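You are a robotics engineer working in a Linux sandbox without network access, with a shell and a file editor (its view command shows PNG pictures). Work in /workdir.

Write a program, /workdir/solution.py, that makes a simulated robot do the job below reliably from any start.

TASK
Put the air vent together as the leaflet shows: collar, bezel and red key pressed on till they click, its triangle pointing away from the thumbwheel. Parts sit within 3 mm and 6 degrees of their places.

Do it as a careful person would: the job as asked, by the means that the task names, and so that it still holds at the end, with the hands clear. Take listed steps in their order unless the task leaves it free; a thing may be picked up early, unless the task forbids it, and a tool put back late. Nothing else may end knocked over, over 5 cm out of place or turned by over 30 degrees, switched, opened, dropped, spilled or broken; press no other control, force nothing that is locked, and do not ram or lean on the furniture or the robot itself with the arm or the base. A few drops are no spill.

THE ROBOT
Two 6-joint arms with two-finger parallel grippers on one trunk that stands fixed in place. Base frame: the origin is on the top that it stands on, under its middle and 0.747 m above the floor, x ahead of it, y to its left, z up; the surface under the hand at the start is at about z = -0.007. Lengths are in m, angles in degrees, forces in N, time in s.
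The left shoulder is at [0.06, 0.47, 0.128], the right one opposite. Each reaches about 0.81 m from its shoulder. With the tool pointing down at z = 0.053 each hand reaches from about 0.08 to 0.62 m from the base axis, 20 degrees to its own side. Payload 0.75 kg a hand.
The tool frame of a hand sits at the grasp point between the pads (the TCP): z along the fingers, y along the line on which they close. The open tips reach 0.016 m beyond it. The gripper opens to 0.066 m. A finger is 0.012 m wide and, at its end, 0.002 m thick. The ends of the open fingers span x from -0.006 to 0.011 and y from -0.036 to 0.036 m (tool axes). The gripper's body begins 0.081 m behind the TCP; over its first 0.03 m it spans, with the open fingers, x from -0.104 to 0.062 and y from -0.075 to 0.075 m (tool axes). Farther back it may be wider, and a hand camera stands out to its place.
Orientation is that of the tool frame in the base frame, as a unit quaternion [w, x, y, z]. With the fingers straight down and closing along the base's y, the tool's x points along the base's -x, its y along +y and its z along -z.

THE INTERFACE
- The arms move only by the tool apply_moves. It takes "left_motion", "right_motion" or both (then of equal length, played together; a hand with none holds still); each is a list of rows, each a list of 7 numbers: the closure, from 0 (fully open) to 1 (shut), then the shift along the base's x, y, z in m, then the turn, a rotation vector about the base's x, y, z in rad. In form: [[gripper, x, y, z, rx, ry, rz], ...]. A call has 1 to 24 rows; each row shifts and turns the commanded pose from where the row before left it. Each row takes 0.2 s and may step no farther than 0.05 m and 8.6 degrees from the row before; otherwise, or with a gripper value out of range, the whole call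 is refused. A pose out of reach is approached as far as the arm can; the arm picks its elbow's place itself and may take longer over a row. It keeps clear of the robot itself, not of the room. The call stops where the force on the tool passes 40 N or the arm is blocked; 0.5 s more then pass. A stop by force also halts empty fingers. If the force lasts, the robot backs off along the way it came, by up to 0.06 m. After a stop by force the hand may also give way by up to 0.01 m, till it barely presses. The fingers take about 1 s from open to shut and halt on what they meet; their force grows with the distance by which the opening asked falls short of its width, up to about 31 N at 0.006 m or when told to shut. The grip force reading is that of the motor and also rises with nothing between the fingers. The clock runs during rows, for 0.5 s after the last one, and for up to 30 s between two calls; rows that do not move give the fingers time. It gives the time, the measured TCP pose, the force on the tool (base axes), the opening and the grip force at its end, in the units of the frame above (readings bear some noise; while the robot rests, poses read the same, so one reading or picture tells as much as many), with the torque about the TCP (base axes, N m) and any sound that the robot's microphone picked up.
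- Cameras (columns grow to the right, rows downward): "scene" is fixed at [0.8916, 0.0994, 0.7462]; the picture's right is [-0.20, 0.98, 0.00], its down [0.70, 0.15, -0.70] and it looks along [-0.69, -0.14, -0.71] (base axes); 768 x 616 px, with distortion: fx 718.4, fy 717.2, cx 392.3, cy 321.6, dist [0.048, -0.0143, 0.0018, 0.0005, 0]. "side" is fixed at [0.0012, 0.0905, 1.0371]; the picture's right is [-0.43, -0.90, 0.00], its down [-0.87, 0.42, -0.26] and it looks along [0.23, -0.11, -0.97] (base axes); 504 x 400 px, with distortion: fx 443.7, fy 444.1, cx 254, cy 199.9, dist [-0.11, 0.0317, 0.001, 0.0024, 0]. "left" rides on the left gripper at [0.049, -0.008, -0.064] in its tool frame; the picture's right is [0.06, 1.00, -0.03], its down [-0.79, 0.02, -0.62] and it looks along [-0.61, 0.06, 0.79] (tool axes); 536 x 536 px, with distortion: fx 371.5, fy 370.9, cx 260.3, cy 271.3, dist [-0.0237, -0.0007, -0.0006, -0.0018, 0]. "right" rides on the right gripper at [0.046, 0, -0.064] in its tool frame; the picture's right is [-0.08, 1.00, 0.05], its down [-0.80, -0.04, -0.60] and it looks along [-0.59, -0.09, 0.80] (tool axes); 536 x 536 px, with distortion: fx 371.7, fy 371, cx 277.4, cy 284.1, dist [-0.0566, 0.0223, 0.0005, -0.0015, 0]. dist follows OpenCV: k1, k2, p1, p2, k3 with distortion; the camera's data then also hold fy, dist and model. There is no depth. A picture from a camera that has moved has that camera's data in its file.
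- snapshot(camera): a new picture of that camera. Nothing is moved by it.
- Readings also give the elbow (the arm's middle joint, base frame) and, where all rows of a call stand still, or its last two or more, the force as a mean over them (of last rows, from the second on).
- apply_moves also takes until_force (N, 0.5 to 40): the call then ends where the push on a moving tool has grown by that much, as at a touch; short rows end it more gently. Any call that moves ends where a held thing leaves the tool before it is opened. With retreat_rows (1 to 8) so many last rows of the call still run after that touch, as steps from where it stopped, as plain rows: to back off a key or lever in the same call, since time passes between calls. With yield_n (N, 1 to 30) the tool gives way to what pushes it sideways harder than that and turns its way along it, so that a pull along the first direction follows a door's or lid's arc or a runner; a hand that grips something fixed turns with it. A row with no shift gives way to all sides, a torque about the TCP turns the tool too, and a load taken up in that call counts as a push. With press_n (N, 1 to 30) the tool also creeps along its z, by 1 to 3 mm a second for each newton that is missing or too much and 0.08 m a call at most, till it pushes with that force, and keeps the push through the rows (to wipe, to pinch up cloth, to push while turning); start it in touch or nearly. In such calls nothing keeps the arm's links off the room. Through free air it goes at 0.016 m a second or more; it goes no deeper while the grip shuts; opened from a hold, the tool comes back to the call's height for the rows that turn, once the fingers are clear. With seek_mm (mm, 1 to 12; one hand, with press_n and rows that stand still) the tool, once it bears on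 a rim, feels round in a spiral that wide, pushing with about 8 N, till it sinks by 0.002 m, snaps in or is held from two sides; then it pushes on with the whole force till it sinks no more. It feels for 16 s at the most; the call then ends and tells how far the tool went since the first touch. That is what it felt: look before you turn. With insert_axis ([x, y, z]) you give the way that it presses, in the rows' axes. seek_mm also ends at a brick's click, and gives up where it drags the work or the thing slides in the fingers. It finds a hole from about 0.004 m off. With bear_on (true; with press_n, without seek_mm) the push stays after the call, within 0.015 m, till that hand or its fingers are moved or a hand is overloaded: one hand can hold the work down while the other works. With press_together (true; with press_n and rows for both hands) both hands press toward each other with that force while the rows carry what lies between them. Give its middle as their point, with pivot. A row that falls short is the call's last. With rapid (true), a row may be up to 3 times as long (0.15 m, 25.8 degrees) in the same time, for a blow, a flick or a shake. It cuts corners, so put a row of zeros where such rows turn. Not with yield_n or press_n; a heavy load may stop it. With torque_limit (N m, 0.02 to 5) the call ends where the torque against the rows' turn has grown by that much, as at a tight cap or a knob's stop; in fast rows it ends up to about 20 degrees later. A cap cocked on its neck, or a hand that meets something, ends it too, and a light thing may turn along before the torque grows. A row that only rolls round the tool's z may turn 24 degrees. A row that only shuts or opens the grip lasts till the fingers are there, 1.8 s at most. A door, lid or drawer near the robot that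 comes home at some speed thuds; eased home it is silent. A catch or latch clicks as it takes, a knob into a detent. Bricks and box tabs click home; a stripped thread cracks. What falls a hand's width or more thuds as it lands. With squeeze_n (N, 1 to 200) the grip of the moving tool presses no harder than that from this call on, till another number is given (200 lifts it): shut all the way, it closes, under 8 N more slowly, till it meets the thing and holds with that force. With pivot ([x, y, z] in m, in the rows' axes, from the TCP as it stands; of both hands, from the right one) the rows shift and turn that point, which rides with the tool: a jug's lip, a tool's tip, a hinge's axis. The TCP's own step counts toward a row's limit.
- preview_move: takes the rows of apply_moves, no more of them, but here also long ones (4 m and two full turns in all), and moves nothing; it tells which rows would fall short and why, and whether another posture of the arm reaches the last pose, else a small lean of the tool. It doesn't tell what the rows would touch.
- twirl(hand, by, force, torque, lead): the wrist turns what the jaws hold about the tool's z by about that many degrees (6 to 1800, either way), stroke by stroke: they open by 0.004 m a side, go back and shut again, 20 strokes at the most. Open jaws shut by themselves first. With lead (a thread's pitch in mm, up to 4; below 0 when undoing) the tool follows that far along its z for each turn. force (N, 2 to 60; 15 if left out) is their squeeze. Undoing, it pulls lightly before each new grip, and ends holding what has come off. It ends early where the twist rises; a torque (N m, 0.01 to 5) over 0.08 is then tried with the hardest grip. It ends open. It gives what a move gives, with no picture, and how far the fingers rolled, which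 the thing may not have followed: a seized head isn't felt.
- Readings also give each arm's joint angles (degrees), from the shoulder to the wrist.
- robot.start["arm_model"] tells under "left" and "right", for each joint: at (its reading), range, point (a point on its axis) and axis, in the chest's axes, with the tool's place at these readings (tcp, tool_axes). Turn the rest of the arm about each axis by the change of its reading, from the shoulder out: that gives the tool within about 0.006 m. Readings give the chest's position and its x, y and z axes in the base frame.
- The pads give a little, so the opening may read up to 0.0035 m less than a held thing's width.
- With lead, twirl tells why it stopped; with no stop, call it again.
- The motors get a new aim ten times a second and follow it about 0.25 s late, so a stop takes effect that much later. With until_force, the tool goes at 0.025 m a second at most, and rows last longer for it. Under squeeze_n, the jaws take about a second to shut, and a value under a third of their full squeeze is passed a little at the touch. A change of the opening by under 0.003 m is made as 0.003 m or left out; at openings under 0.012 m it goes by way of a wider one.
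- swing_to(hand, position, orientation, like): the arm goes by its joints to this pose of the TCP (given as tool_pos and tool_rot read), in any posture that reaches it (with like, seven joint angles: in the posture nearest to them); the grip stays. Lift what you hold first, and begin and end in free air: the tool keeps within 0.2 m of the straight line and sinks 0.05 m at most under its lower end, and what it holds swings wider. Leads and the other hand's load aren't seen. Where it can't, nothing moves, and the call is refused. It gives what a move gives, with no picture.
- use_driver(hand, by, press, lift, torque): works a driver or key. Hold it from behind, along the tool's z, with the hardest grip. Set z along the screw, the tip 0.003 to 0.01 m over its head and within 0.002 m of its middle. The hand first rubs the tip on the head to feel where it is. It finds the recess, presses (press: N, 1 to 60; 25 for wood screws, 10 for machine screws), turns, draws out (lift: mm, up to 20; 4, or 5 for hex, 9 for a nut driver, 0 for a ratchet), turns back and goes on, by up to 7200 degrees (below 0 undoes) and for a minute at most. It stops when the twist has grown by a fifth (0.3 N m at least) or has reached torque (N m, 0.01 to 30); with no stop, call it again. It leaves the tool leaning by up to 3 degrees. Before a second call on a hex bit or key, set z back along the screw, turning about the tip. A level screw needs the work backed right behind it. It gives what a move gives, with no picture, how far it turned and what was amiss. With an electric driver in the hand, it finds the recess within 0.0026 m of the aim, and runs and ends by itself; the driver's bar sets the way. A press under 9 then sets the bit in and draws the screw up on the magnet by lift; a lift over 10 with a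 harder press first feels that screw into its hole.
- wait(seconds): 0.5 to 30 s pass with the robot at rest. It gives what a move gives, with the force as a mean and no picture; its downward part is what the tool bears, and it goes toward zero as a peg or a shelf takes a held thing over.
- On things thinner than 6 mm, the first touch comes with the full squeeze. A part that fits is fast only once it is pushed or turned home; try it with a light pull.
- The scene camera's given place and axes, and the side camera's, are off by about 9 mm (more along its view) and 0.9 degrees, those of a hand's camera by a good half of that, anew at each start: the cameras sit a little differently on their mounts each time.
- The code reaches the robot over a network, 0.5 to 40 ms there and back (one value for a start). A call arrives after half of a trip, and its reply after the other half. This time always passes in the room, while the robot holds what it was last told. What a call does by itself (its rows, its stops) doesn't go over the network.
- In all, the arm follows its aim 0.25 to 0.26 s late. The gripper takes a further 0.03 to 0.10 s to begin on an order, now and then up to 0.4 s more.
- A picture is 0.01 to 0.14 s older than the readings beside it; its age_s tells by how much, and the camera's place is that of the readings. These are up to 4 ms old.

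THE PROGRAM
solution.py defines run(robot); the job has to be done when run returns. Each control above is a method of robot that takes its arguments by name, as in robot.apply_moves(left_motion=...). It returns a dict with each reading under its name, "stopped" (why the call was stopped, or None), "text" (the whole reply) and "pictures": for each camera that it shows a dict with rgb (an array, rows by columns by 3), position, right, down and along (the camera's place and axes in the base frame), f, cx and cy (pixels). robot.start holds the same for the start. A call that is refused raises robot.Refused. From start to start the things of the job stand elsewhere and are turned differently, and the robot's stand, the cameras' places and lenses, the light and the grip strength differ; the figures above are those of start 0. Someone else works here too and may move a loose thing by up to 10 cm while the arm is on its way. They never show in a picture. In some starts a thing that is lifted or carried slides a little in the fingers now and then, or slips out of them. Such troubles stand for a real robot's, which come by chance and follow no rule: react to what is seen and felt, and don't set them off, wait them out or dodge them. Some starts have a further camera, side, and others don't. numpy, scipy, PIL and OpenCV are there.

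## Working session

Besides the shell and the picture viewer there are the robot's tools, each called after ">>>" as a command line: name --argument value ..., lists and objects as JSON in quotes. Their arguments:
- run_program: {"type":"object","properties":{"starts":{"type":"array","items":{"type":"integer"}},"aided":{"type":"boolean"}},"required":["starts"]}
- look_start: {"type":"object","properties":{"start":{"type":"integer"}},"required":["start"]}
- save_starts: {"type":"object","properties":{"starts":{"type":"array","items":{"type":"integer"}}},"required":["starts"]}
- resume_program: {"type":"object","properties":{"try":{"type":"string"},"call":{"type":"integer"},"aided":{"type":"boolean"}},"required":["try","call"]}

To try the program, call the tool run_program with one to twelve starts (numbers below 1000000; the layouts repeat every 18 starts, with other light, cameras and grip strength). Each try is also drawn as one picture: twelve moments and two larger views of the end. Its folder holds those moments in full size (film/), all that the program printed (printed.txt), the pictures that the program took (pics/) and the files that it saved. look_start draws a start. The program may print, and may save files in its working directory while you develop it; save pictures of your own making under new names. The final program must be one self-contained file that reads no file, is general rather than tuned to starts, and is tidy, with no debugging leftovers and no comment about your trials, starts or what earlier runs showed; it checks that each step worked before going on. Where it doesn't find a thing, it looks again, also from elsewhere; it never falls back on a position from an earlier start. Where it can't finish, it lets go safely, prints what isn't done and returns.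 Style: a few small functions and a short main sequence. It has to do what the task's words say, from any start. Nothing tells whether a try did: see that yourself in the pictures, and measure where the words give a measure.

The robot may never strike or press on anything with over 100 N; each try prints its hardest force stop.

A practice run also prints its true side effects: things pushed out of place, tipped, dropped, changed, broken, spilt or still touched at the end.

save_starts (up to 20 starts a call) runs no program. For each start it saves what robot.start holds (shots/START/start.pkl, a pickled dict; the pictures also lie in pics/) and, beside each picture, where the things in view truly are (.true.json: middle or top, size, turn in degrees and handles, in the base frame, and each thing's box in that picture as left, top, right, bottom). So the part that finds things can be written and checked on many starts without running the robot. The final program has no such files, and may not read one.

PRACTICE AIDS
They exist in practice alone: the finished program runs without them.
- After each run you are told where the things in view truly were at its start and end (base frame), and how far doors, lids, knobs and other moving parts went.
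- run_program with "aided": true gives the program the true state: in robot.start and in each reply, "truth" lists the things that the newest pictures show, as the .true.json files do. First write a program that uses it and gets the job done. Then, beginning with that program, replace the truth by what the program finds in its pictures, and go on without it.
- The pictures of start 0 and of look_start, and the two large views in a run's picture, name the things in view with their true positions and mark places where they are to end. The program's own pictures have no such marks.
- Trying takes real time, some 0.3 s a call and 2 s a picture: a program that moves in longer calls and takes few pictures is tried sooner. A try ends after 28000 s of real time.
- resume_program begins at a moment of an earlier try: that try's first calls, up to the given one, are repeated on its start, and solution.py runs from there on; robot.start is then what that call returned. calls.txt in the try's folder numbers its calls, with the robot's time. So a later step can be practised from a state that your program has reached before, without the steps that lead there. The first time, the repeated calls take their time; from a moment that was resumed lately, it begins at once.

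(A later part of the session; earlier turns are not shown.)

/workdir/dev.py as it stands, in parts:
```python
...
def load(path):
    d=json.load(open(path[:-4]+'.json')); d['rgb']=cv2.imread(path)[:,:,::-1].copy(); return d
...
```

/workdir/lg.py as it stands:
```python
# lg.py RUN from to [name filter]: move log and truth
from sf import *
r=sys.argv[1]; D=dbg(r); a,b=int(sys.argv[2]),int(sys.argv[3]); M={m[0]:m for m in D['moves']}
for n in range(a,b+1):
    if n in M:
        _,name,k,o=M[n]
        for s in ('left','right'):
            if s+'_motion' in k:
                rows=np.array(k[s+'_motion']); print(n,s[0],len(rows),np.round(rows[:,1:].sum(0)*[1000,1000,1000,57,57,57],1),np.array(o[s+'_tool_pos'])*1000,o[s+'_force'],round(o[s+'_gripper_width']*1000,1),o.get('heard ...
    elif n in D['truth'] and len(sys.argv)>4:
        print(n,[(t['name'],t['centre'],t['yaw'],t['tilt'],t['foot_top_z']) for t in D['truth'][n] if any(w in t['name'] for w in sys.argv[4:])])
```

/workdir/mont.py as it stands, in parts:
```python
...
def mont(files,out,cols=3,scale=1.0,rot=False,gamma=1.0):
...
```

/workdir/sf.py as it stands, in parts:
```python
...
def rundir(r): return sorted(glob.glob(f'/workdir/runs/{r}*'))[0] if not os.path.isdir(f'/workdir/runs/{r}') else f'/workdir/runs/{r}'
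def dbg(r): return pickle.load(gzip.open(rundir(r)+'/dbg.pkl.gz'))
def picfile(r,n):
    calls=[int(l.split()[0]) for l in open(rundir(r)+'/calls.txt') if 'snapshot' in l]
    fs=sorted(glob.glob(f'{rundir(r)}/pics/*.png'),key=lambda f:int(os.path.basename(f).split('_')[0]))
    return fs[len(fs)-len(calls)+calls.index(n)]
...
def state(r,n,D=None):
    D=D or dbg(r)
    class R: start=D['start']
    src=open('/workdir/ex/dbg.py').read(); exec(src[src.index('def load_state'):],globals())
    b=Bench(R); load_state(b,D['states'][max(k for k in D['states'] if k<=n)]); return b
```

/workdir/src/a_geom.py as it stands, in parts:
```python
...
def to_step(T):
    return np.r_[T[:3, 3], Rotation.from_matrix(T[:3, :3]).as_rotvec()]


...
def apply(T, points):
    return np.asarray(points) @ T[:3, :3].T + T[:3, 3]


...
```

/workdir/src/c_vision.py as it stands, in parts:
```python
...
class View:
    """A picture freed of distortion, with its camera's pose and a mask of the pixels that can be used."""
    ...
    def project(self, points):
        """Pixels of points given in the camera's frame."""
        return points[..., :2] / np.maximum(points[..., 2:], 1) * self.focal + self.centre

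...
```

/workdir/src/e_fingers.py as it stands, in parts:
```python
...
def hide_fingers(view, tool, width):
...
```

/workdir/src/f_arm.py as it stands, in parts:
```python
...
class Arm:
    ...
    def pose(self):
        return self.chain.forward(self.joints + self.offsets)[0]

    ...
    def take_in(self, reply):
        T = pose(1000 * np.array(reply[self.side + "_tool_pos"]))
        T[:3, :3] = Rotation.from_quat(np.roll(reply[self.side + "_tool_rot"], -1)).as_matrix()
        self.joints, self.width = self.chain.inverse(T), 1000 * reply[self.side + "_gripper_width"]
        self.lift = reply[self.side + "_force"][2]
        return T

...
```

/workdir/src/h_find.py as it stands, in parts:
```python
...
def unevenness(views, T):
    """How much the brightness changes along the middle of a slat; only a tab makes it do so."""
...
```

View /workdir/start0/pics/000_scene.png

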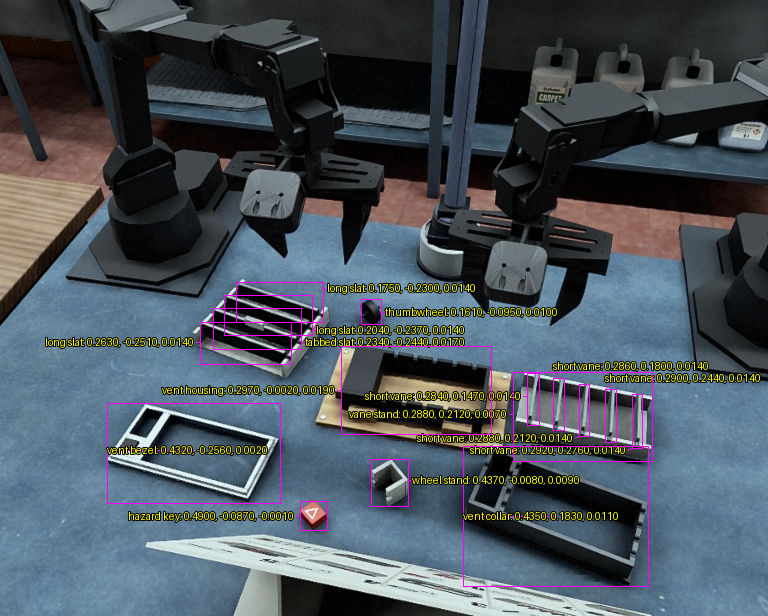

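```bash
cd /workdir && cat runs/012_start79/printed.txt; python3 lg.py 012_start79 250 268 slat; python3 sf.py 012_start79 | tail -5
```

```text
stock 271 55 0.983
vane 100 [ 1.5  0.6  1.1 -0.6 -0.  -0.2] 2.1
vane 166 [ 0.9  1.  -0.4  0.2 -0.5  0. ] 7.0
collar 228 [-0.6 -1.   2.   0.5 -0.2 -0. ] 1.8
  press collar 4:1.4/2 8:1.5/7 12:1.3/12 16:1.2/12 20:1.1/18 24:1.0/24 28:1.0/27 32:1.0/33 [-0.6 -0.1]
TROUBLE 267 the fingers did not close on the tabbed slat
487
250 l 3 [-0.6  1.8 -5.7  0.7  0.2 -0. ] [249.1 -26.4  81.7] [1.9, -4.9, 23.6] 0.0  
251 l 3 [-0.6  1.9 -5.7  0.7  0.2 -0. ] [249.1 -26.4  81.7] [3.8, -9.4, 27.3] 0.0  
252 l 3 [-0.6  1.9 -5.6  0.7  0.2 -0. ] [249.1 -26.4  81.6] [4.3, -10.7, 32.7] 0.0  
253 l 3 [  4.5 -13.6  45.9  -5.7  -2.    0. ] [249.1 -26.3  82.6] [-2.0, 1.8, 0.2] 0.0  
254 l 1 [ 0.3 -0.5  5.6 -0.2 -0.2 -0.2] [248.8 -26.   84.4] [-3.5, 8.4, -5.3] 0.0  
255 l 1 [ 0.2 -0.2 11.4 -0.8 -0.3 -0. ] [249.  -26.3  87.6] [2.2, -7.9, -5.7] 0.0  
256 l 1 [-0.   0.2  5.2 -0.1 -0.   0. ] [248.8 -26.3  92.2] [0.0, -0.5, -6.5] 0.0  
257 l 24 [-193.4  211.9   54.     1.8   -2.5 -101.5] [ 57.5 181.4 166.1] [0.5, -10.3, 3.2] 19.1  
258 l 10 [-27.4  25.7 -97.1   0.5  -0.8 -27.7] [ 31.1 208.2  74.6] [-0.2, -2.0, 6.8] 19.1  
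259 [('long slat', [0.08, 0.291, 0.015], 152.0, 0, [0.001, 0.029]), ('tabbed slat', [0.052, 0.239, 0.018], 152.0, 0, [0.001, 0.034]), ('long slat', [0.038, 0.213, 0.015], 152.0, 0, [0.001, 0.029]), ('long slat', [0.066, 0.265, 0.015], 152.0, 0, [0.001, 0.029]), ('slat stand', [0.059, 0.252, 0.007], -28.0, 0, [-0.006, 0.021])]
260 l 1 [ 1.   0.4 -5.   0.6 -0.1  0.1] [ 31.  209.   69.5] [0.2, -1.3, 5.6] 19.1  
261 l 1 [ 0.5  0.2 -6.1 -0.1 -0.3 -0.1] [ 31.1 209.4  62.9] [0.3, -1.4, 5.8] 19.1  
262 l 1 [-0.6  0.3 -5.8 -0.1 -0.2  0.1] [ 31.  208.8  57.8] [1.2, -0.6, 6.4] 19.1  
263 l 1 [ 0.2 -0.1 -4.2  0.1  0.2  0.1] [ 31.2 208.4  53.5] [0.7, -2.5, 5.9] 19.1  
264 l 1 [-0.3  0.4 -4.8 -0.1 -0.2 -0.1] [ 31.2 208.9  48. ] [-0.1, -1.7, 5.6] 19.1  
265 l 1 [ 0.   0.2 -4.5 -0.1 -0.1  0. ] [ 31.4 209.   43.9] [0.6, -2.2, 5.3] 19.1  
266 l 1 [-0.   0.3 -4.7 -0.2 -0.1  0. ] [ 31.4 209.3  38.8] [1.1, -1.4, 5.4] 19.1  
267 l 2 [0. 0. 0. 0. 0. 0.] [ 32.3 209.6  38.3] [1.2, -3.5, 4.3] 2.4  
35 194 [192, 193, 194] collar 0.65 739 [-0.6   2.95  0.29  0.11  0.17 -0.21]
36 228 [227]  0.91 305 [-0.45 -0.48 -0.36 -0.05 -0.03  0.13]
37 228 [228]  0.75 389 [-0.26 -0.2   0.15  0.02 -0.04  0.  ]
38 228 [226, 227, 228] collar 0.66 727 [ 0.24  0.08  0.57 -0.06 -0.53 -0.01]
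39 259 [259] slat stand 0.69 325 [ 1.14  1.83  1.05  0.82 -0.43  0.26]
```

```bash
cd /workdir && cat runs/012_start37/printed.txt; python3 lg.py 012_start37 1 400 thumbwheel | grep thumbw | awk '{k=$3 $4 $5; if(k!=p)print; p=k}'; python3 lg.py 012_start37 325 345 thumbwheel
```

```text
stock 269 51 1.021
vane 102 [ 1.1  0.7  0.5  0.7 -0.5 -0.4] -1.7
vane 161 [ 1.1 -0.   1.2  0.4  0.6 -0.3] -0.5
collar 218 [-0.6 -1.   1.7 -0.3 -0.6 -0.1] 6.9
  press collar 4:1.9/8 8:1.9/12 12:1.8/14 16:1.8/19 20:1.9/21 24:1.9/26 28:1.8/24 32:1.7/27 [-0.4 -2.8]
tabbed slat 289 [ 2.5 -0.5  1.7 -0.3 -0.1  0.1] 5.3
slat 332 [ 2.4 -0.2  2.3 -0.1  0.9 -0. ] 5.2
TROUBLE 342 the thumbwheel is not where it was
573
3 [('thumbwheel', [0.06, -0.072, 0.008], -3.0, 0, [-0.009, 0.025])]
342 [('thumbwheel', [-0.024, -0.106, 0.008], 107.0, 136, [-0.016, 0.033])]
325 r 1 [-0.5  1.1 -3.3 -3.5 -0.9  0.2] [130.7 -21.8  95.7] [-2.1, -10.8, -1.7] 2.4  
326 r 1 [ 1.1 -1.6 -2.7 -0.3  0.  -0.2] [130.3 -21.5  93.6] [-2.2, -9.5, -1.2] 2.4  
327 r 1 [ 0.9 -0.6  5.2  0.4  0.  -0.1] [130.4 -21.7  94.5] [-1.9, -6.0, -3.9] 2.4  
328 r 1 [ -1.   -0.7 -11.4  -0.7  -0.    0.2] [131.1 -21.   90.7] [-0.2, 0.3, 3.7] 2.4  
329 r 1 [ 0.4 -0.  -4.3  0.1  0.4 -0.4] [130.8 -21.4  87.2] [-0.7, 0.7, 5.2] 2.4  
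330 [('thumbwheel', [0.06, -0.072, 0.008], -3.0, 0, [-0.009, 0.025])]
331 [('thumbwheel', [0.06, -0.072, 0.008], -3.0, 0, [-0.009, 0.025])]
332 [('thumbwheel', [0.06, -0.072, 0.008], -3.0, 0, [-0.009, 0.025])]
333 r 1 [-0.7  1.2  7.3  0.8 -0.4  0.3] [130.8 -21.5  87.2] [-0.2, -2.1, -1.0] 2.4  
334 r 2 [0. 0. 0. 0. 0. 0.] [130.8 -21.5  87.2] [-0.1, -2.7, -1.8] 12.5  
335 r 1 [ 0.2  1.5 12.3  0.7 -0.   0.1] [130.8 -21.1  90.8] [0.6, 1.5, -6.0] 12.5  
336 r 1 [-0.1 -0.4  4.9  0.1 -0.   0. ] [130.7 -21.9  93.8] [1.1, 3.3, -7.3] 12.5  
337 r 1 [-0.1 -0.1  5.5  0.2 -0.   0. ] [130.8 -20.9  99.7] [-0.7, 2.2, -6.5] 12.5  
338 r 1 [-0.1 -0.5  4.9 -0.1  0.   0. ] [130.6 -22.  103.3] [1.4, 2.3, -6.9] 12.5  
339 [('thumbwheel', [0.06, -0.072, 0.008], -3.0, 0, [-0.009, 0.025])]
340 l 17 [167.1 184.1  34.9  33.7  24.4  54.1] [257.3 365.9 277.2] [-6.6, 2.4, -6.0] 66.0  
341 r 20 [-72.9 -55.9 -53.6  -4.8   0.8 -16.8] [ 56.9 -79.1  67.9] [-0.7, 0.9, 5.6] 23.5  
342 [('thumbwheel', [-0.024, -0.106, 0.008], 107.0, 136, [-0.016, 0.033])]
```

```bash
cd /workdir && cat runs/012_start139/printed.txt; python3 lg.py 012_start139 405 440 bezel
```

```text
stock 271 55 1.057
vane 95 [ 1.3 -0.2  1.5 -0.4  0.4 -0. ] 4.5
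vane 148 [ 1.8 -0.6  0.9 -0.3  0.1 -0.1] -0.3
collar 208 [-0.2 -1.1  2.4  0.4 -0.8  0. ] 0.7
  press collar 4:2.2/3 8:1.8/5 12:1.3/11 16:1.3/16 20:1.2/19 24:1.0/24 28:1.0/32 32:1.0/29 [-0.1 -0.2]
tabbed slat 281 [ 1.7 -0.4  1.3  0.2 -1.3 -0. ] 3.3
slat 339 [ 1.9 -1.1  2.3 -0.4  1.2  0.1] -1.7
thumbwheel 395 [ 0.  -0.3  1.   0.2 -0.3  0.1] -0.9
TROUBLE 438 the right arm stopped: stopped in row 1 (right hand): the held thing left the tool; the commanded pose is now the measured one
666
405 [('vent bezel', [0.49, -0.348, 0.002], 158.0, 0, [-0.008, 0.012])]
406 r 1 [-0.4 -1.6 -6.4  0.1  0.1  0.1] [ 459.3 -377.6   45.6] [1.3, 0.4, 4.6] 16.6  
407 r 1 [ 0.2 -0.5 -5.2 -0.2 -0.2  0.1] [ 459.3 -377.9   40.5] [1.6, 0.0, 4.8] 16.6  
408 r 1 [ 0.1 -0.6 -5.3 -0.1 -0.1 -0.2] [ 460.  -377.8   35.5] [1.5, 0.1, 4.3] 16.6  
409 r 1 [ 0.1  0.4 -4.4  0.1  0.   0.3] [ 460.3 -377.8   30.5] [1.2, 1.2, 4.5] 16.6  
410 r 1 [-0.2 -0.3 -4.4 -0.1 -0.   0. ] [ 459.7 -378.    26.7] [2.3, 0.4, 4.3] 16.6  
411 r 1 [ 0.  -0.3 -4.7 -0.   0.  -0.3] [ 460.  -377.8   21.9] [1.1, 0.6, 4.1] 16.6  
412 r 1 [-0.1 -0.4 -4.6 -0.2 -0.  -0.1] [ 460.2 -379.1   16.8] [1.5, 0.5, 4.3] 16.6  
413 r 1 [ 2.2  1.6 10.2  0.7 -1.4  0.2] [ 458.9 -378.9   16.2] [13.4, 2.9, -3.5] 16.6  
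414 r 1 [ 3.2  0.3 -0.8 -0.2  0.2 -0.1] [ 459.5 -378.6   16.9] [-4.3, -1.0, -4.2] 16.6  
415 r 2 [0. 0. 0. 0. 0. 0.] [ 459.4 -378.5   17. ] [-3.9, -0.4, 0.5] 4.3  
416 r 1 [ 0.7  0.3  9.8  0.2 -0.6  0.1] [ 460.  -378.4   20.8] [2.1, 0.4, -7.7] 4.3  
417 r 1 [-3.  -0.7  3.2 -0.2  0.4 -0. ] [ 459.2 -378.6   25. ] [6.2, 1.5, -7.2] 4.3  
418 r 1 [ 2.4  0.5  7.5  0.2 -0.5 -0.1] [ 458.9 -378.8   31.1] [1.0, 0.9, -9.3] 4.3  
419 r 1 [-0.  0.  5. -0.  0.  0.] [ 459.9 -378.7   35.8] [1.7, -0.7, -9.2] 4.3  
420 r 1 [-0.4 -0.1  5.   0.   0.  -0. ] [ 459.  -379.    41.4] [1.8, -0.4, -9.0] 4.3  
421 r 24 [-162.4  295.8  120.3    1.1    3.3   99.3] [302.7 -85.4 171.5] [-6.9, -10.5, -3.1] 4.2  
422 r 5 [-27.6  63.7 -55.5   0.3   1.   14.4] [277.2 -19.7 120.4] [1.4, 1.7, 4.3] 4.2  
423 l 10 [ -91.4 -223.5  -58.3  -31.1  -26.7  -46.9] [169.4 154.7 222.6] [2.7, -8.6, 4.5] 65.8  
424 [('vent bezel', [0.235, -0.008, 0.099], -88.0, 3, [0.084, 0.113])]
425 [('vent bezel', [0.235, -0.008, 0.099], -88.0, 3, [0.084, 0.113])]
426 [('vent bezel', [0.235, -0.008, 0.099], -88.0, 3, [0.084, 0.113])]
427 r 1 [ 4.4 -0.1 -0.2  0.1  4.3  0.8] [280.6 -22.1 115.4] [-9.3, -14.6, -3.8] 4.2  
428 r 1 [-4.6  0.   1.3  0.2 -0.   0.2] [278.  -20.9 115.6] [2.4, 3.9, 2.3] 4.2  
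429 r 1 [ 0.2 -0.1 -0.5 -0.  -0.1  0.1] [278.  -20.9 115.6] [1.9, 4.1, 2.5] 4.2  
430 r 1 [-0.3  0.2 -0.4  0.  -0.   0. ] [278.  -20.9 115.6] [2.9, 3.3, 1.2] 4.2  
431 r 1 [-0.3  0.2 -0.4  0.  -0.   0. ] [278.1 -20.5 115.3] [3.7, 6.4, 2.8] 4.2  
432 r 1 [-0.3  0.  -0.3 -0.   0.   0. ] [276.5 -19.6 115.1] [3.3, 5.5, 2.9] 4.2  
433 r 1 [ 2.8 -2.3 -0.3 -0.3 -0.1 -0.3] [276.3 -20.5 113.6] [4.0, 7.7, 3.1] 4.2  
434 r 1 [ -1.    1.1 -12.5  -0.5   0.2   0.1] [278.6 -20.1 107.1] [1.4, 1.3, 4.3] 4.2  
435 r 1 [-0.9  0.7  0.6  1.  -0.1  0.2] [277.7 -20.4 101.9] [3.8, 7.7, 2.0] 4.2  
436 r 1 [-4.7  5.9 -1.6 -0.3  0.2 -0.1] [272.8 -16.4 101.5] [-7.2, -14.5, -1.3] 4.2  
437 r 1 [-4.6  3.3  0.2 -0.   0.1  0.1] [270.2 -14.5 100.7] [-6.9, -15.2, -3.7] 4.2  
438 r 1 [-1.5 -1.2  8.3  1.  -0.5  0.1] [266.1 -12.  101.9] [-2.4, -4.5, -2.4] 0.0  stopped in row 1 (right hand): the held thing left the tool;
```

```bash
cd /workdir && python3 - <<'E'
from sf import *
r='012_start37'
mont([picfile(r,n) for n in (339,342)]+sorted(glob.glob(rundir(r)+'/film/*'))[-2:],'v/m.png',2)
D=dbg(r)
for m in D['moves']:
    if m[0] in (340,341): print(m[3]['text'][:1500])
E
```

```text
time_s: 413.4
left_tool_pos: [0.2573, 0.3659, 0.2772]
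left_tool_rot: [-0.127, 0.214, 0.968, 0.011]
left_force: [-6.6, 2.4, -6.0]
left_wrist_torque: [-0.14, -0.37, 0.0]
left_gripper_width: 0.066
left_grip_force: 0.0
left_joint angles: [25.9, -15.8, 0.0, 98.7, 2.2, 111.7, 1.5]
left_elbow: [0.038, 0.4811, 0.4331]
right_tool_pos: [0.1306, -0.0221, 0.1037]
right_tool_rot: [0.01, 0.751, -0.66, -0.023]
right_force: [0.1, 3.4, -6.7]
right_wrist_torque: [0.27, -0.18, -0.03]
right_gripper_width: 0.0125
right_grip_force: 0.0
right_joint angles: [79.8, 21.2, 0.0, 84.9, 3.0, 73.7, -18.4]
right_elbow: [0.089, -0.309, 0.3859]
left joints allow a turn about the tool's z of: [170.0, -170.0]
chest position: [0.0, -0.0001, 0.1281]
chest axes: [[1.0, 0.0, 0.0], [0.0, 1.0, 0.0], [0.0, 0.0, 1.0]]
time_s: 417.9
left_tool_pos: [0.2573, 0.3659, 0.2773]
left_tool_rot: [-0.127, 0.214, 0.968, 0.011]
left_force: [-6.4, 2.8, -6.3]
left_wrist_torque: [-0.11, -0.36, -0.02]
left_gripper_width: 0.066
left_grip_force: 0.0
left_joint angles: [25.9, -15.8, 0.0, 98.6, 2.2, 111.7, 1.5]
left_elbow: [0.038, 0.4811, 0.4331]
right_tool_pos: [0.0569, -0.0791, 0.0679]
right_tool_rot: [-0.027, -0.646, 0.763, 0.009]
right_force: [-0.7, 0.9, 5.6]
right_wrist_torque: [-0.29, -0.1, 0.05]
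right_gripper_width: 0.0235
right_grip_force: 0.0
right_joint angles: [88.9, 13.7, 0.0, 103.6, 3.3, 64.1, 6.9]
right_elbow: [0.0621, -0.3411, 0.4051]
right joints allow a turn about the tool's z of: [160.0, -30.0]
chest position: [0.0, -0.0001, 0.1281]
chest axes: [[1.0, 0.0, 0.0], [0.0, 1.0, 0.0], [0.0, 0.0, 1.0]]
```

View /workdir/v/m.png

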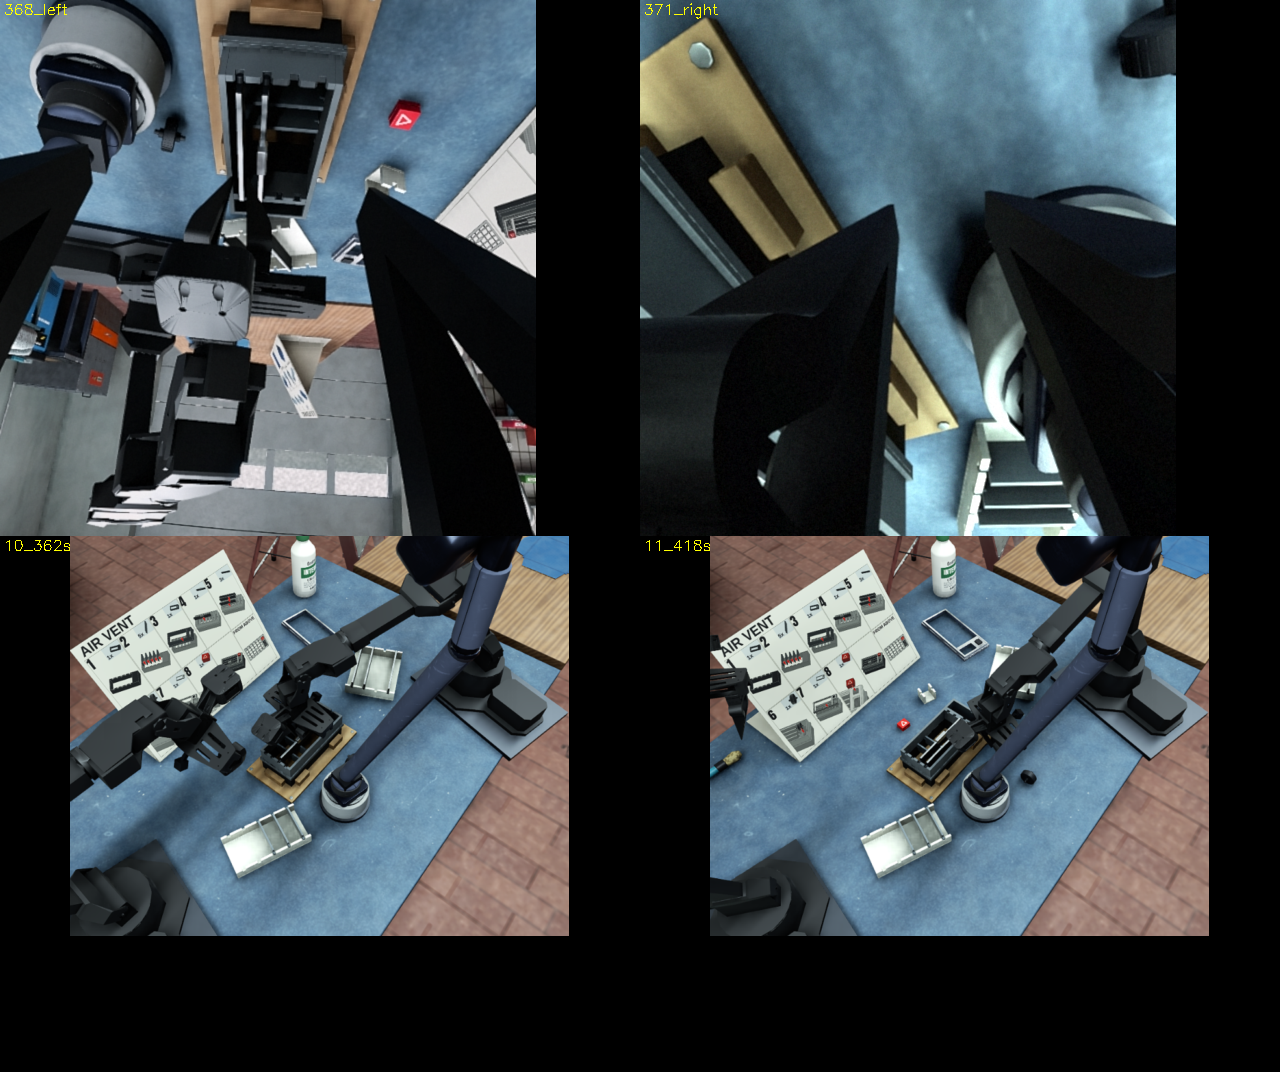

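```bash
cd /workdir && cat > t.py <<'E'
from sf import *
for d in sorted(glob.glob('runs/01[12]*')):
    r=os.path.basename(d); D=dbg(r); out=[]; prev=None
    for f in D['fits']:
        if f['kind'] and len(f['views'])>1:
            if prev is not None and len(prev['views'])==1:
                g=to_step(inv(f['guess'])@f['fit'][0])*[1,1,1,57,57,57]; out.append('%s %.0f,%.0f,%.0f° s%.2f'%(f['kind'][:3],g[0],g[2],norm(g[3:]),f['fit'][1]))
        if f['kind']: prev=f
    print(r[4:],' | '.join(out))
E
python3 t.py
```

```text
start0 van 0,-1,1° s0.66 | van 0,0,0° s0.64 | van 0,0,0° s0.64 | van -0,-0,0° s0.55 | van 0,-0,0° s0.63 | van 0,0,2° s0.48 | van -0,-0,1° s0.58 | van 0,0,0° s0.60 | van -0,-0,0° s0.59 | van -0,-0,0° s0.62 | van -0,-0,1° s0.59 | van 0,0,0° s0.57 | van 0,0,0° s0.65 | van 0,0,0° s0.69 | van -0,-0,0° s0.67 | van -0,-1,1° s0.57 | van 0,0,0° s0.59 | van 0,0,1° s0.63 | van 0,0,0° s0.65 | van -0,-0,0° s0.61 | van -0,-0,0° s0.54 | van -0,0,0° s0.55 | van 0,0,0° s0.62 | van -0,0,0° s0.61 | van 0,-1,1° s0.65 | col -3,2,0° s0.72 | col 0,-0,0° s0.67 | col 0,-0,0° s0.68 | col -0,-0,1° s0.64 | col 0,1,1° s0.64 | tab 0,-1,1° s0.71 | tab 0,0,1° s0.70 | tab 0,1,4° s0.72 | tab 1,1,4° s0.76 | sla 0,0,1° s0.76 | sla -0,-0,1° s0.72 | sla -0,-0,0° s0.82 | sla 1,-0,1° s0.84 | sla -1,2,2° s0.75 | sla 0,0,0° s0.76 | sla 0,0,0° s0.81 | sla 0,0,1° s0.80 | sla -1,-1,1° s0.78 | sla -0,-0,0° s0.79 | sla 0,-0,0° s0.84 | sla 1,1,1° s0.85 | thu 0,0,0° s0.55 | thu 0,-0,0° s0.65 | thu -0,-0,0° s0.47 | thu 0,-0,0° s0.60 | bez 1,-2,2° s0.71 | bez -2,2,2° s0.86 | bez 0,-0,0° s0.85 | bez -0,1,1° s0.85
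start2 van 0,2,2° s0.73 | van 0,-0,1° s0.71 | van -0,-0,0° s0.71 | van -0,0,1° s0.69 | van 0,-1,0° s0.74 | van 0,1,2° s0.74 | van -0,-0,0° s0.68 | van 0,-0,1° s0.68 | van -0,-0,0° s0.69 | van -0,-0,0° s0.72 | van -1,2,1° s0.64 | van -0,0,0° s0.66 | van 0,-0,0° s0.69 | van -0,-0,0° s0.69 | van -0,-0,0° s0.73 | van -0,-0,2° s0.61 | van -0,0,0° s0.56 | van -0,0,0° s0.54 | van 0,0,0° s0.62 | van 0,0,0° s0.64 | van -1,1,2° s0.57 | van 0,0,1° s0.50 | van 1,-0,0° s0.56 | van -0,-1,1° s0.61 | van -0,-0,0° s0.66 | col -1,0,1° s0.80 | col -0,-0,1° s0.78 | col 0,0,0° s0.80 | col -2,-0,4° s0.74
start4 van 1,1,2° s0.76 | van 0,0,0° s0.67 | van -0,-1,0° s0.67 | van -0,-0,1° s0.73 | van 0,-0,1° s0.74 | van -0,-0,2° s0.78 | van 0,0,0° s0.73 | van 0,-0,0° s0.64 | van -0,-0,0° s0.69 | van 0,0,1° s0.70 | van 1,-0,1° s0.71 | van 0,0,0° s0.67 | van -0,0,0° s0.72 | van -0,-0,0° s0.74 | van -0,-0,0° s0.79 | van -0,0,1° s0.68 | van 0,0,0° s0.63 | van -0,0,0° s0.70 | van -0,0,0° s0.68 | van 0,-0,0° s0.75 | van -1,2,1° s0.68 | van 0,-0,0° s0.62 | van 0,-0,0° s0.65 | van -0,-0,1° s0.68 | van -0,-0,1° s0.74 | col -1,-0,1° s0.77 | col -0,0,0° s0.64 | col 0,-0,0° s0.68 | col -0,0,0° s0.64 | col -3,6,0° s0.64
start7 van 0,0,2° s0.65 | van -0,-0,0° s0.61 | van 0,-0,1° s0.54 | van -0,0,0° s0.50 | van 0,-1,1° s0.54 | van 0,-1,1° s0.64 | van -0,-0,0° s0.59 | van 0,-0,0° s0.52 | van 0,0,0° s0.48 | van 0,0,1° s0.58 | van 1,-0,1° s0.70 | van 0,-0,0° s0.66 | van -0,-0,0° s0.67 | van 0,0,0° s0.75 | van -0,-0,1° s0.61 | van 0,0,1° s0.65 | van -0,0,0° s0.65 | van 0,-0,0° s0.67 | van -0,0,0° s0.63 | van 0,-0,0° s0.68 | van -1,1,1° s0.62 | van -0,-0,0° s0.63 | van 0,-0,0° s0.57 | van 0,-0,0° s0.64 | van -0,-0,0° s0.66 | col -2,2,1° s0.71 | col -0,-0,0° s0.74 | col -0,0,0° s0.75 | col -1,1,5° s0.77
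start120 van -0,0,0° s0.63 | van -0,-1,1° s0.63 | col -1,1,0° s0.64 | tab -1,-1,1° s0.76 | sla -0,-2,1° s0.78
start139 van 1,-1,1° s0.66 | van -1,-0,1° s0.55 | col -0,-1,1° s0.62 | tab 1,-1,1° s0.69 | sla 1,-2,1° s0.74 | thu -0,-3,6° s0.68 | bez -2,-9,5° s0.71
start159 van 0,1,1° s0.59 | van -1,0,1° s0.56 | col 1,-3,1° s0.60 | tab 1,-2,1° s0.76 | sla -1,-2,1° s0.82 | thu -0,0,2° s0.65 | bez 0,-1,0° s0.79 | key 0,1,1° s0.81
start18 van -0,-0,1° s0.67 | van -1,-1,1° s0.61 | col -1,1,0° s0.63 | tab -1,-1,1° s0.70 | sla -1,-0,2° s0.79 | thu -0,-1,1° s0.60 | bez -0,-1,1° s0.66 | key 0,-4,3° s0.76
start37 van -2,1,0° s0.68 | van -2,-0,2° s0.59 | col -1,0,1° s0.75 | tab -0,-2,1° s0.83 | sla 0,-3,1° s0.79
start58 van 0,0,2° s0.64 | van 0,1,3° s0.58 | col 1,-1,1° s0.53 | tab 1,-2,1° s0.73 | sla 0,-1,1° s0.72 | thu -0,-0,1° s0.74 | bez -1,-1,1° s0.75 | key -0,-0,1° s0.83
start79 van 1,0,1° s0.67 | van -2,-2,1° s0.59 | col -3,0,0° s0.65
start99 van -1,0,1° s0.60 | van -1,0,1° s0.58 | col -1,-0,0° s0.68 | tab -1,-1,1° s0.75 | sla 1,-2,0° s0.76 | thu -0,-2,3° s0.64 | bez -0,-2,1° s0.83 | key -0,1,0° s0.70
```

```bash
cd /workdir && cat > t2.py <<'E'
from sf import *
r='012_start79'; D=dbg(r); b=state(r,60,D)
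M={m[0]:m for m in D['moves']}
calls=[(int(l.split()[0]),l) for l in open(rundir(r)+'/calls.txt') if 'snapshot' in l]
ims=[]
for n,l in calls[:8]+[c for c in calls if c[0]==259]:
    arm=b.arms['right' in l]; arm.take_in(M[max(k for k in M if k<n)][3])
    v=View(load(picfile(r,n))); v.pose=arm.pose@arm.mount; hide_fingers(v,arm.pose,arm.width)
    S=[t for t in b.things if t.kind.endswith('slat')]
    u=[unevenness([v],t.pose) for t in S]; print(n,np.round(u,3),[t.kind for t in S])
    if max(u)>0:
        im=v.rgb[:,:,::-1].copy()
        for t in S:
            for p in v.project(apply(inv(v.pose)@t.pose,[(x,0,12) for x in (-24,24)])): cv2.circle(im,tuple(np.int32(p)),1,(0,0,255),-1)
        ims.append(im)
mont(ims,'v/m.png',3)
E
python3 t2.py
```

```text
3 [0.02 0.01 0.01 0.  ] ['slat', 'slat', 'slat', 'tabbed slat']
5 [0. 0. 0. 0.] ['slat', 'slat', 'slat', 'tabbed slat']
7 [0.01 0.01 0.01 0.01] ['slat', 'slat', 'slat', 'tabbed slat']
9 [0. 0. 0. 0.] ['slat', 'slat', 'slat', 'tabbed slat']
11 [0.02 0.02 0.04 0.  ] ['slat', 'slat', 'slat', 'tabbed slat']
13 [0.01 0.01 0.02 0.  ] ['slat', 'slat', 'slat', 'tabbed slat']
15 [0.01 0.01 0.02 0.  ] ['slat', 'slat', 'slat', 'tabbed slat']
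17 [0.05 0.02 0.06 0.  ] ['slat', 'slat', 'slat', 'tabbed slat']
259 [0.   0.03 0.   0.01] ['slat', 'slat', 'slat', 'tabbed slat']
```

View /workdir/v/m.png

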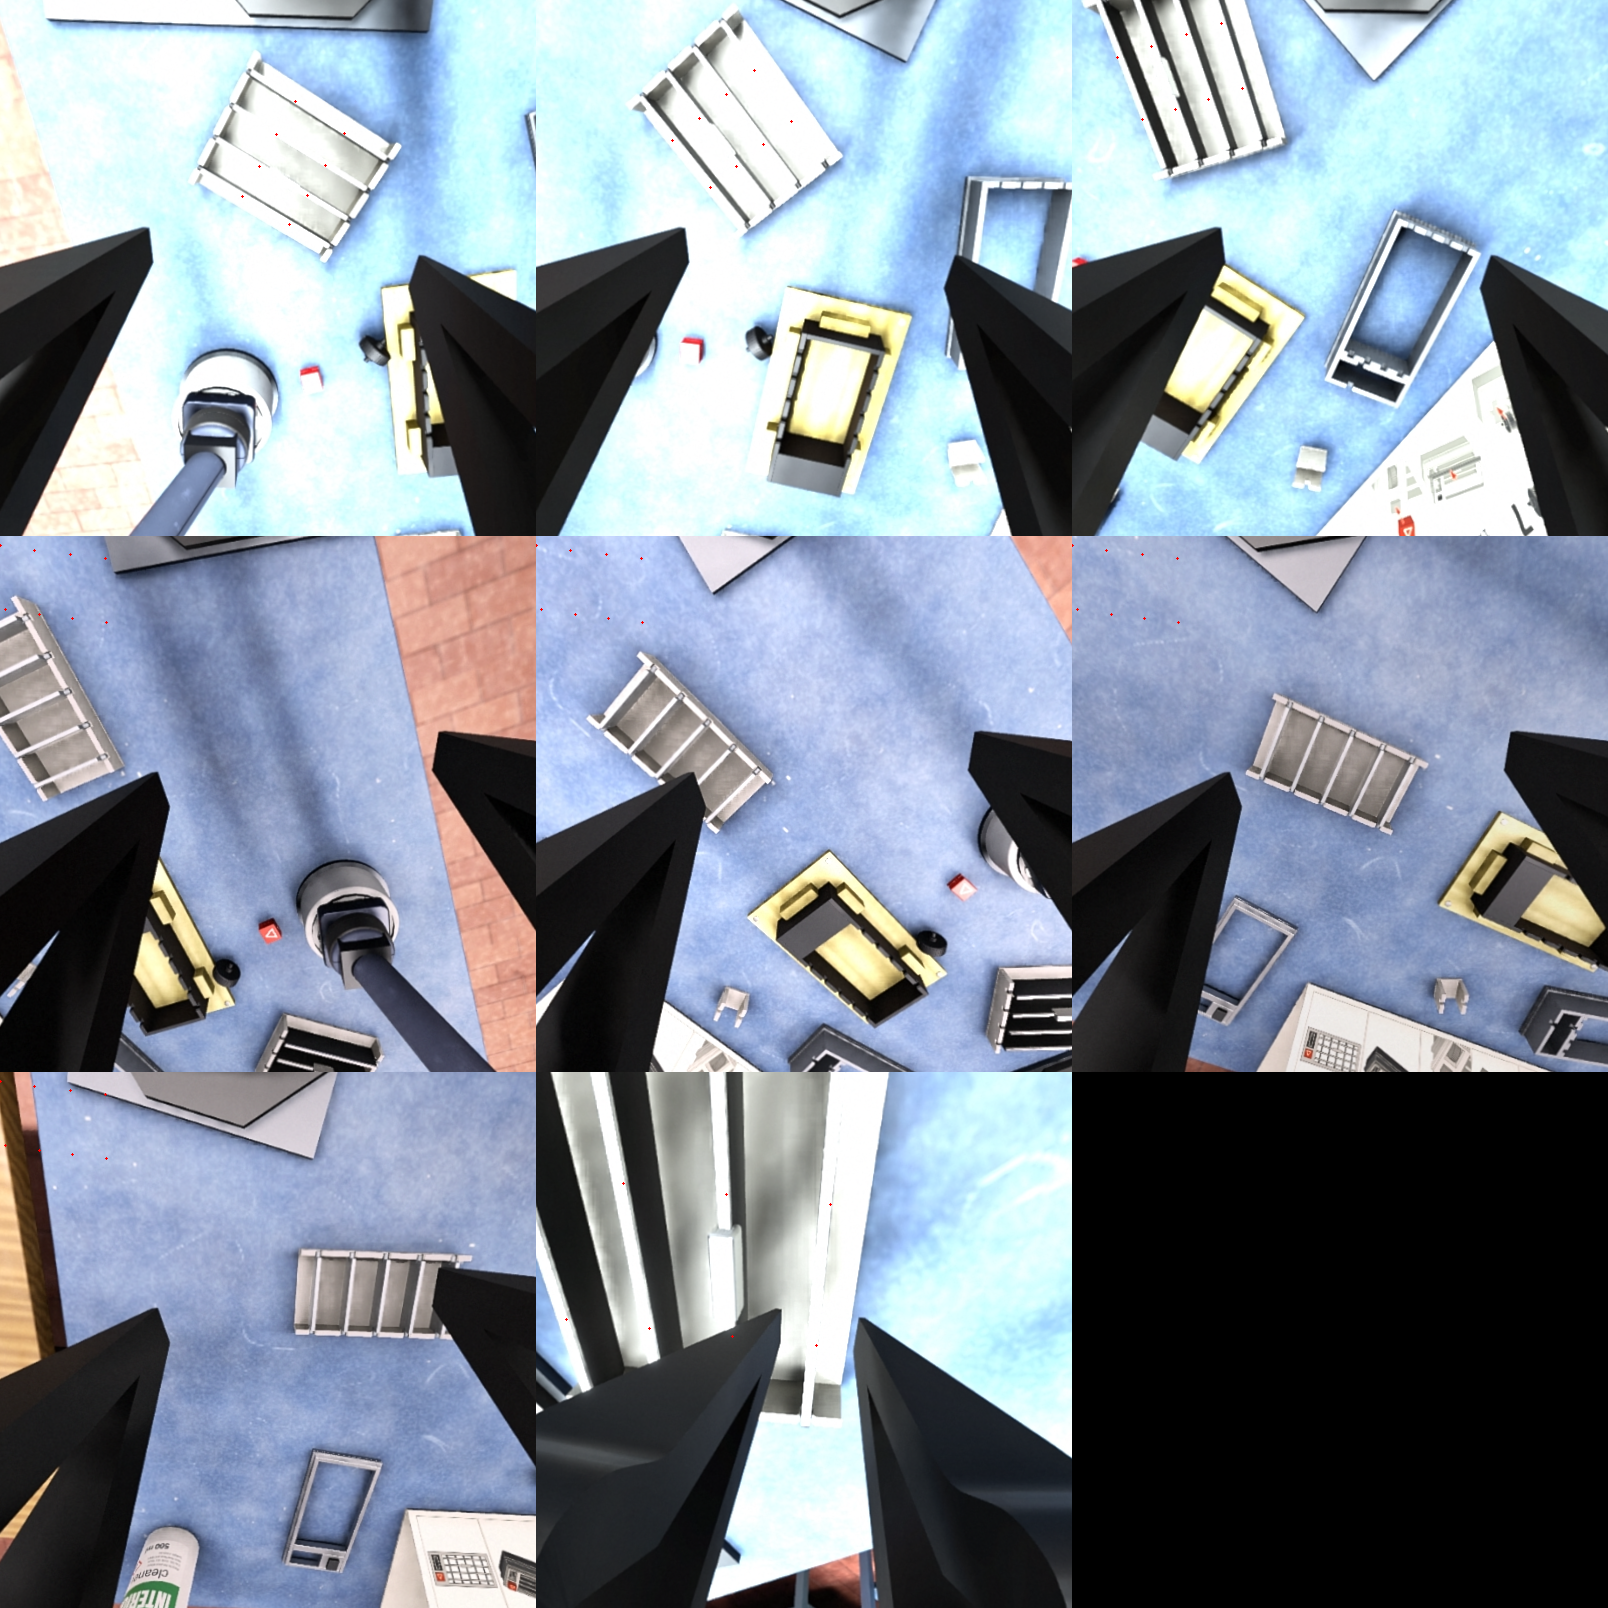

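>>> save_starts --starts '[200,201,202,203,204,205,206,207,208,209,210,211,212,213,214,215,216,217,218,219]'

```text
shots/200: start.pkl, pics/000_scene.true.json, pics/000_right.true.json, pics/000_left.true.json, pics/000_side.true.json
shots/201: start.pkl, pics/000_scene.true.json, pics/000_right.true.json, pics/000_left.true.json, pics/000_side.true.json
shots/202: start.pkl, pics/000_scene.true.json, pics/000_right.true.json, pics/000_left.true.json, pics/000_side.true.json
shots/203: start.pkl, pics/000_scene.true.json, pics/000_right.true.json, pics/000_left.true.json, pics/000_side.true.json
shots/204: start.pkl, pics/000_scene.true.json, pics/000_right.true.json, pics/000_left.true.json, pics/000_side.true.json
shots/205: start.pkl, pics/000_scene.true.json, pics/000_right.true.json, pics/000_left.true.json, pics/000_side.true.json
shots/206: start.pkl, pics/000_scene.true.json, pics/000_right.true.json, pics/000_left.true.json, pics/000_side.true.json
shots/207: start.pkl, pics/000_scene.true.json, pics/000_right.true.json, pics/000_left.true.json, pics/000_side.true.json
shots/208: start.pkl, pics/000_scene.true.json, pics/000_right.true.json, pics/000_left.true.json, pics/000_side.true.json
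shots/209: start.pkl, pics/000_scene.true.json, pics/000_right.true.json, pics/000_left.true.json, pics/000_side.true.json
shots/210: start.pkl, pics/000_scene.true.json, pics/000_right.true.json, pics/000_left.true.json, pics/000_side.true.json
shots/211: start.pkl, pics/000_scene.true.json, pics/000_right.true.json, pics/000_left.true.json, pics/000_side.true.json
shots/212: start.pkl, pics/000_scene.true.json, pics/000_right.true.json, pics/000_left.true.json, pics/000_side.true.json
shots/213: start.pkl, pics/000_scene.true.json, pics/000_right.true.json, pics/000_left.true.json, pics/000_side.true.json
shots/214: start.pkl, pics/000_scene.true.json, pics/000_right.true.json, pics/000_left.true.json, pics/000_side.true.json
shots/215: start.pkl, pics/000_scene.true.json, pics/000_right.true.json, pics/000_left.true.json, pics/000_side.true.json
shots/216: start.pkl, pics/000_scene.true.json, pics/000_right.true.json, pics/000_left.true.json, pics/000_side.true.json
shots/217: start.pkl, pics/000_scene.true.json, pics/000_right.true.json, pics/000_left.true.json, pics/000_side.true.json
shots/218: start.pkl, pics/000_scene.true.json, pics/000_right.true.json, pics/000_left.true.json, pics/000_side.true.json
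shots/219: start.pkl, pics/000_scene.true.json, pics/000_right.true.json, pics/000_left.true.json, pics/000_side.true.json
```

>>> save_starts --starts '[220,221,222,223,224,225,226,227,228,229,230,231,232,233,234,235,236,237,238,239]'

```text
shots/220: start.pkl, pics/000_scene.true.json, pics/000_right.true.json, pics/000_left.true.json, pics/000_side.true.json
shots/221: start.pkl, pics/000_scene.true.json, pics/000_right.true.json, pics/000_left.true.json, pics/000_side.true.json
shots/222: start.pkl, pics/000_scene.true.json, pics/000_right.true.json, pics/000_left.true.json, pics/000_side.true.json
shots/223: start.pkl, pics/000_scene.true.json, pics/000_right.true.json, pics/000_left.true.json, pics/000_side.true.json
shots/224: start.pkl, pics/000_scene.true.json, pics/000_right.true.json, pics/000_left.true.json, pics/000_side.true.json
shots/225: start.pkl, pics/000_scene.true.json, pics/000_right.true.json, pics/000_left.true.json, pics/000_side.true.json
shots/226: start.pkl, pics/000_scene.true.json, pics/000_right.true.json, pics/000_left.true.json, pics/000_side.true.json
shots/227: start.pkl, pics/000_scene.true.json, pics/000_right.true.json, pics/000_left.true.json, pics/000_side.true.json
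shots/228: start.pkl, pics/000_scene.true.json, pics/000_right.true.json, pics/000_left.true.json, pics/000_side.true.json
shots/229: start.pkl, pics/000_scene.true.json, pics/000_right.true.json, pics/000_left.true.json, pics/000_side.true.json
shots/230: start.pkl, pics/000_scene.true.json, pics/000_right.true.json, pics/000_left.true.json, pics/000_side.true.json
shots/231: start.pkl, pics/000_scene.true.json, pics/000_right.true.json, pics/000_left.true.json, pics/000_side.true.json
shots/232: start.pkl, pics/000_scene.true.json, pics/000_right.true.json, pics/000_left.true.json, pics/000_side.true.json
shots/233: start.pkl, pics/000_scene.true.json, pics/000_right.true.json, pics/000_left.true.json, pics/000_side.true.json
shots/234: start.pkl, pics/000_scene.true.json, pics/000_right.true.json, pics/000_left.true.json, pics/000_side.true.json
shots/235: start.pkl, pics/000_scene.true.json, pics/000_right.true.json, pics/000_left.true.json, pics/000_side.true.json
shots/236: start.pkl, pics/000_scene.true.json, pics/000_right.true.json, pics/000_left.true.json, pics/000_side.true.json
shots/237: start.pkl, pics/000_scene.true.json, pics/000_right.true.json, pics/000_left.true.json, pics/000_side.true.json
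shots/238: start.pkl, pics/000_scene.true.json, pics/000_right.true.json, pics/000_left.true.json, pics/000_side.true.json
shots/239: start.pkl, pics/000_scene.true.json, pics/000_right.true.json, pics/000_left.true.json, pics/000_side.true.json
```

```bash
cd /workdir && cat > t.py <<'E'
import json,glob,collections,os
import numpy as np
S=sorted(int(os.path.basename(d)) for d in glob.glob('shots/*'))
A=collections.defaultdict(dict)
for s in S:
    for f in glob.glob(f'shots/{s}/pics/*.true.json'):
        for t in json.load(open(f))['things']: A[t['name']][s]=t
for n,d in A.items(): print(n,len(d),collections.Counter(t['tilt'] for t in d.values()),list(d.values())[0]['size'])
for L in range(18):
    print(L,end=' ')
    for n in A:
        if any(w in n for w in ('bottle','brush','cleaner','key','thumbw','housing','bezel')):
            print(n.split()[-1][:4],sorted({(int(t['centre'][0]*100),int(t['centre'][1]*100)) for s,t in A[n].items() if s%18==L}),end=' ')
    print()
E
python3 t.py
```

```text
short vane 76 Counter({0: 76}) [0.081, 0.005, 0.028]
long slat 76 Counter({0: 76}) [0.145, 0.005, 0.028]
tabbed slat 76 Counter({0: 76}) [0.145, 0.008, 0.034]
thumbwheel 75 Counter({0: 66, 11: 5, 34: 4}) [0.032, 0.034, 0.034]
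vent collar 76 Counter({0: 76}) [0.187, 0.088, 0.036]
vent bezel 76 Counter({0: 76}) [0.187, 0.088, 0.019]
hazard key 76 Counter({0: 76}) [0.024, 0.021, 0.013]
vane stand 34 Counter({0: 34}) [0.083, 0.161, 0.028]
vent housing 67 Counter({0: 67}) [0.181, 0.083, 0.036]
wheel stand 57 Counter({0: 46, 90: 11}) [0.034, 0.032, 0.028]
leaflet 30 Counter({0: 30}) [0.42, 0.193, 0.265]
cleaner bottle 13 Counter({0: 13}) [0.066, 0.066, 0.196]
slat stand 17 Counter({0: 17}) [0.156, 0.13, 0.03]
detailing brush 11 Counter({90: 8, 0: 3}) [0.167, 0.02, 0.021]
0 thum [(16, -9)] beze [(43, -25)] key [(49, -8)] hous [(29, 0)] bott [] brus [] 
1 thum [(6, -7)] beze [(44, -26)] key [(27, 2)] hous [(15, 0)] bott [] brus [] 
2 thum [(8, -18)] beze [(40, -31)] key [(38, -6)] hous [(25, -5)] bott [(60, -62)] brus [] 
3 thum [(35, -10)] beze [(38, -30)] key [(44, -9)] hous [(26, 1)] bott [] brus [] 
4 thum [(29, -1)] beze [(37, -29)] key [(6, -14)] hous [] bott [(50, -52)] brus [(53, 39)] 
5 thum [(13, -7)] beze [(37, -31)] key [(15, 6)] hous [(25, -3)] bott [(61, -54)] brus [(58, 40)] 
6 thum [(44, -4)] beze [(40, -29)] key [(8, 12)] hous [(30, -6)] bott [] brus [] 
7 thum [(15, 7)] beze [(55, -21)] key [(9, 2)] hous [(24, 3)] bott [] brus [] 
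8 thum [(13, -14)] beze [(42, -41)] key [(39, 3)] hous [(25, -1)] bott [] brus [] 
9 thum [(32, 1)] beze [(34, -27)] key [(31, 12)] hous [(19, -2)] bott [] brus [] 
10 thum [(30, 1)] beze [(48, -36)] key [(28, 11)] hous [(22, -4)] bott [] brus [] 
11 thum [(39, 1), (39, 2)] beze [(42, -25)] key [(38, 18)] hous [(26, 0)] bott [] brus [] 
12 thum [(37, 8)] beze [(41, -37)] key [(11, 28)] hous [(27, -2)] bott [] brus [] 
13 thum [(38, 11)] beze [(49, -34)] key [(32, 3)] hous [(22, 0)] bott [] brus [] 
14 thum [(10, -3)] beze [(38, -28)] key [(39, 7)] hous [(25, 0)] bott [] brus [] 
15 thum [(37, 2)] beze [(41, -25)] key [(14, -21)] hous [(21, -6)] bott [] brus [] 
16 thum [(48, -1)] beze [(43, -26)] key [(29, -21)] hous [(31, -3)] bott [] brus [] 
17 thum [(10, -34)] beze [(37, -28)] key [(11, -13)] hous [(27, -9)] bott [(60, -58)] brus [(60, 36)] 
```

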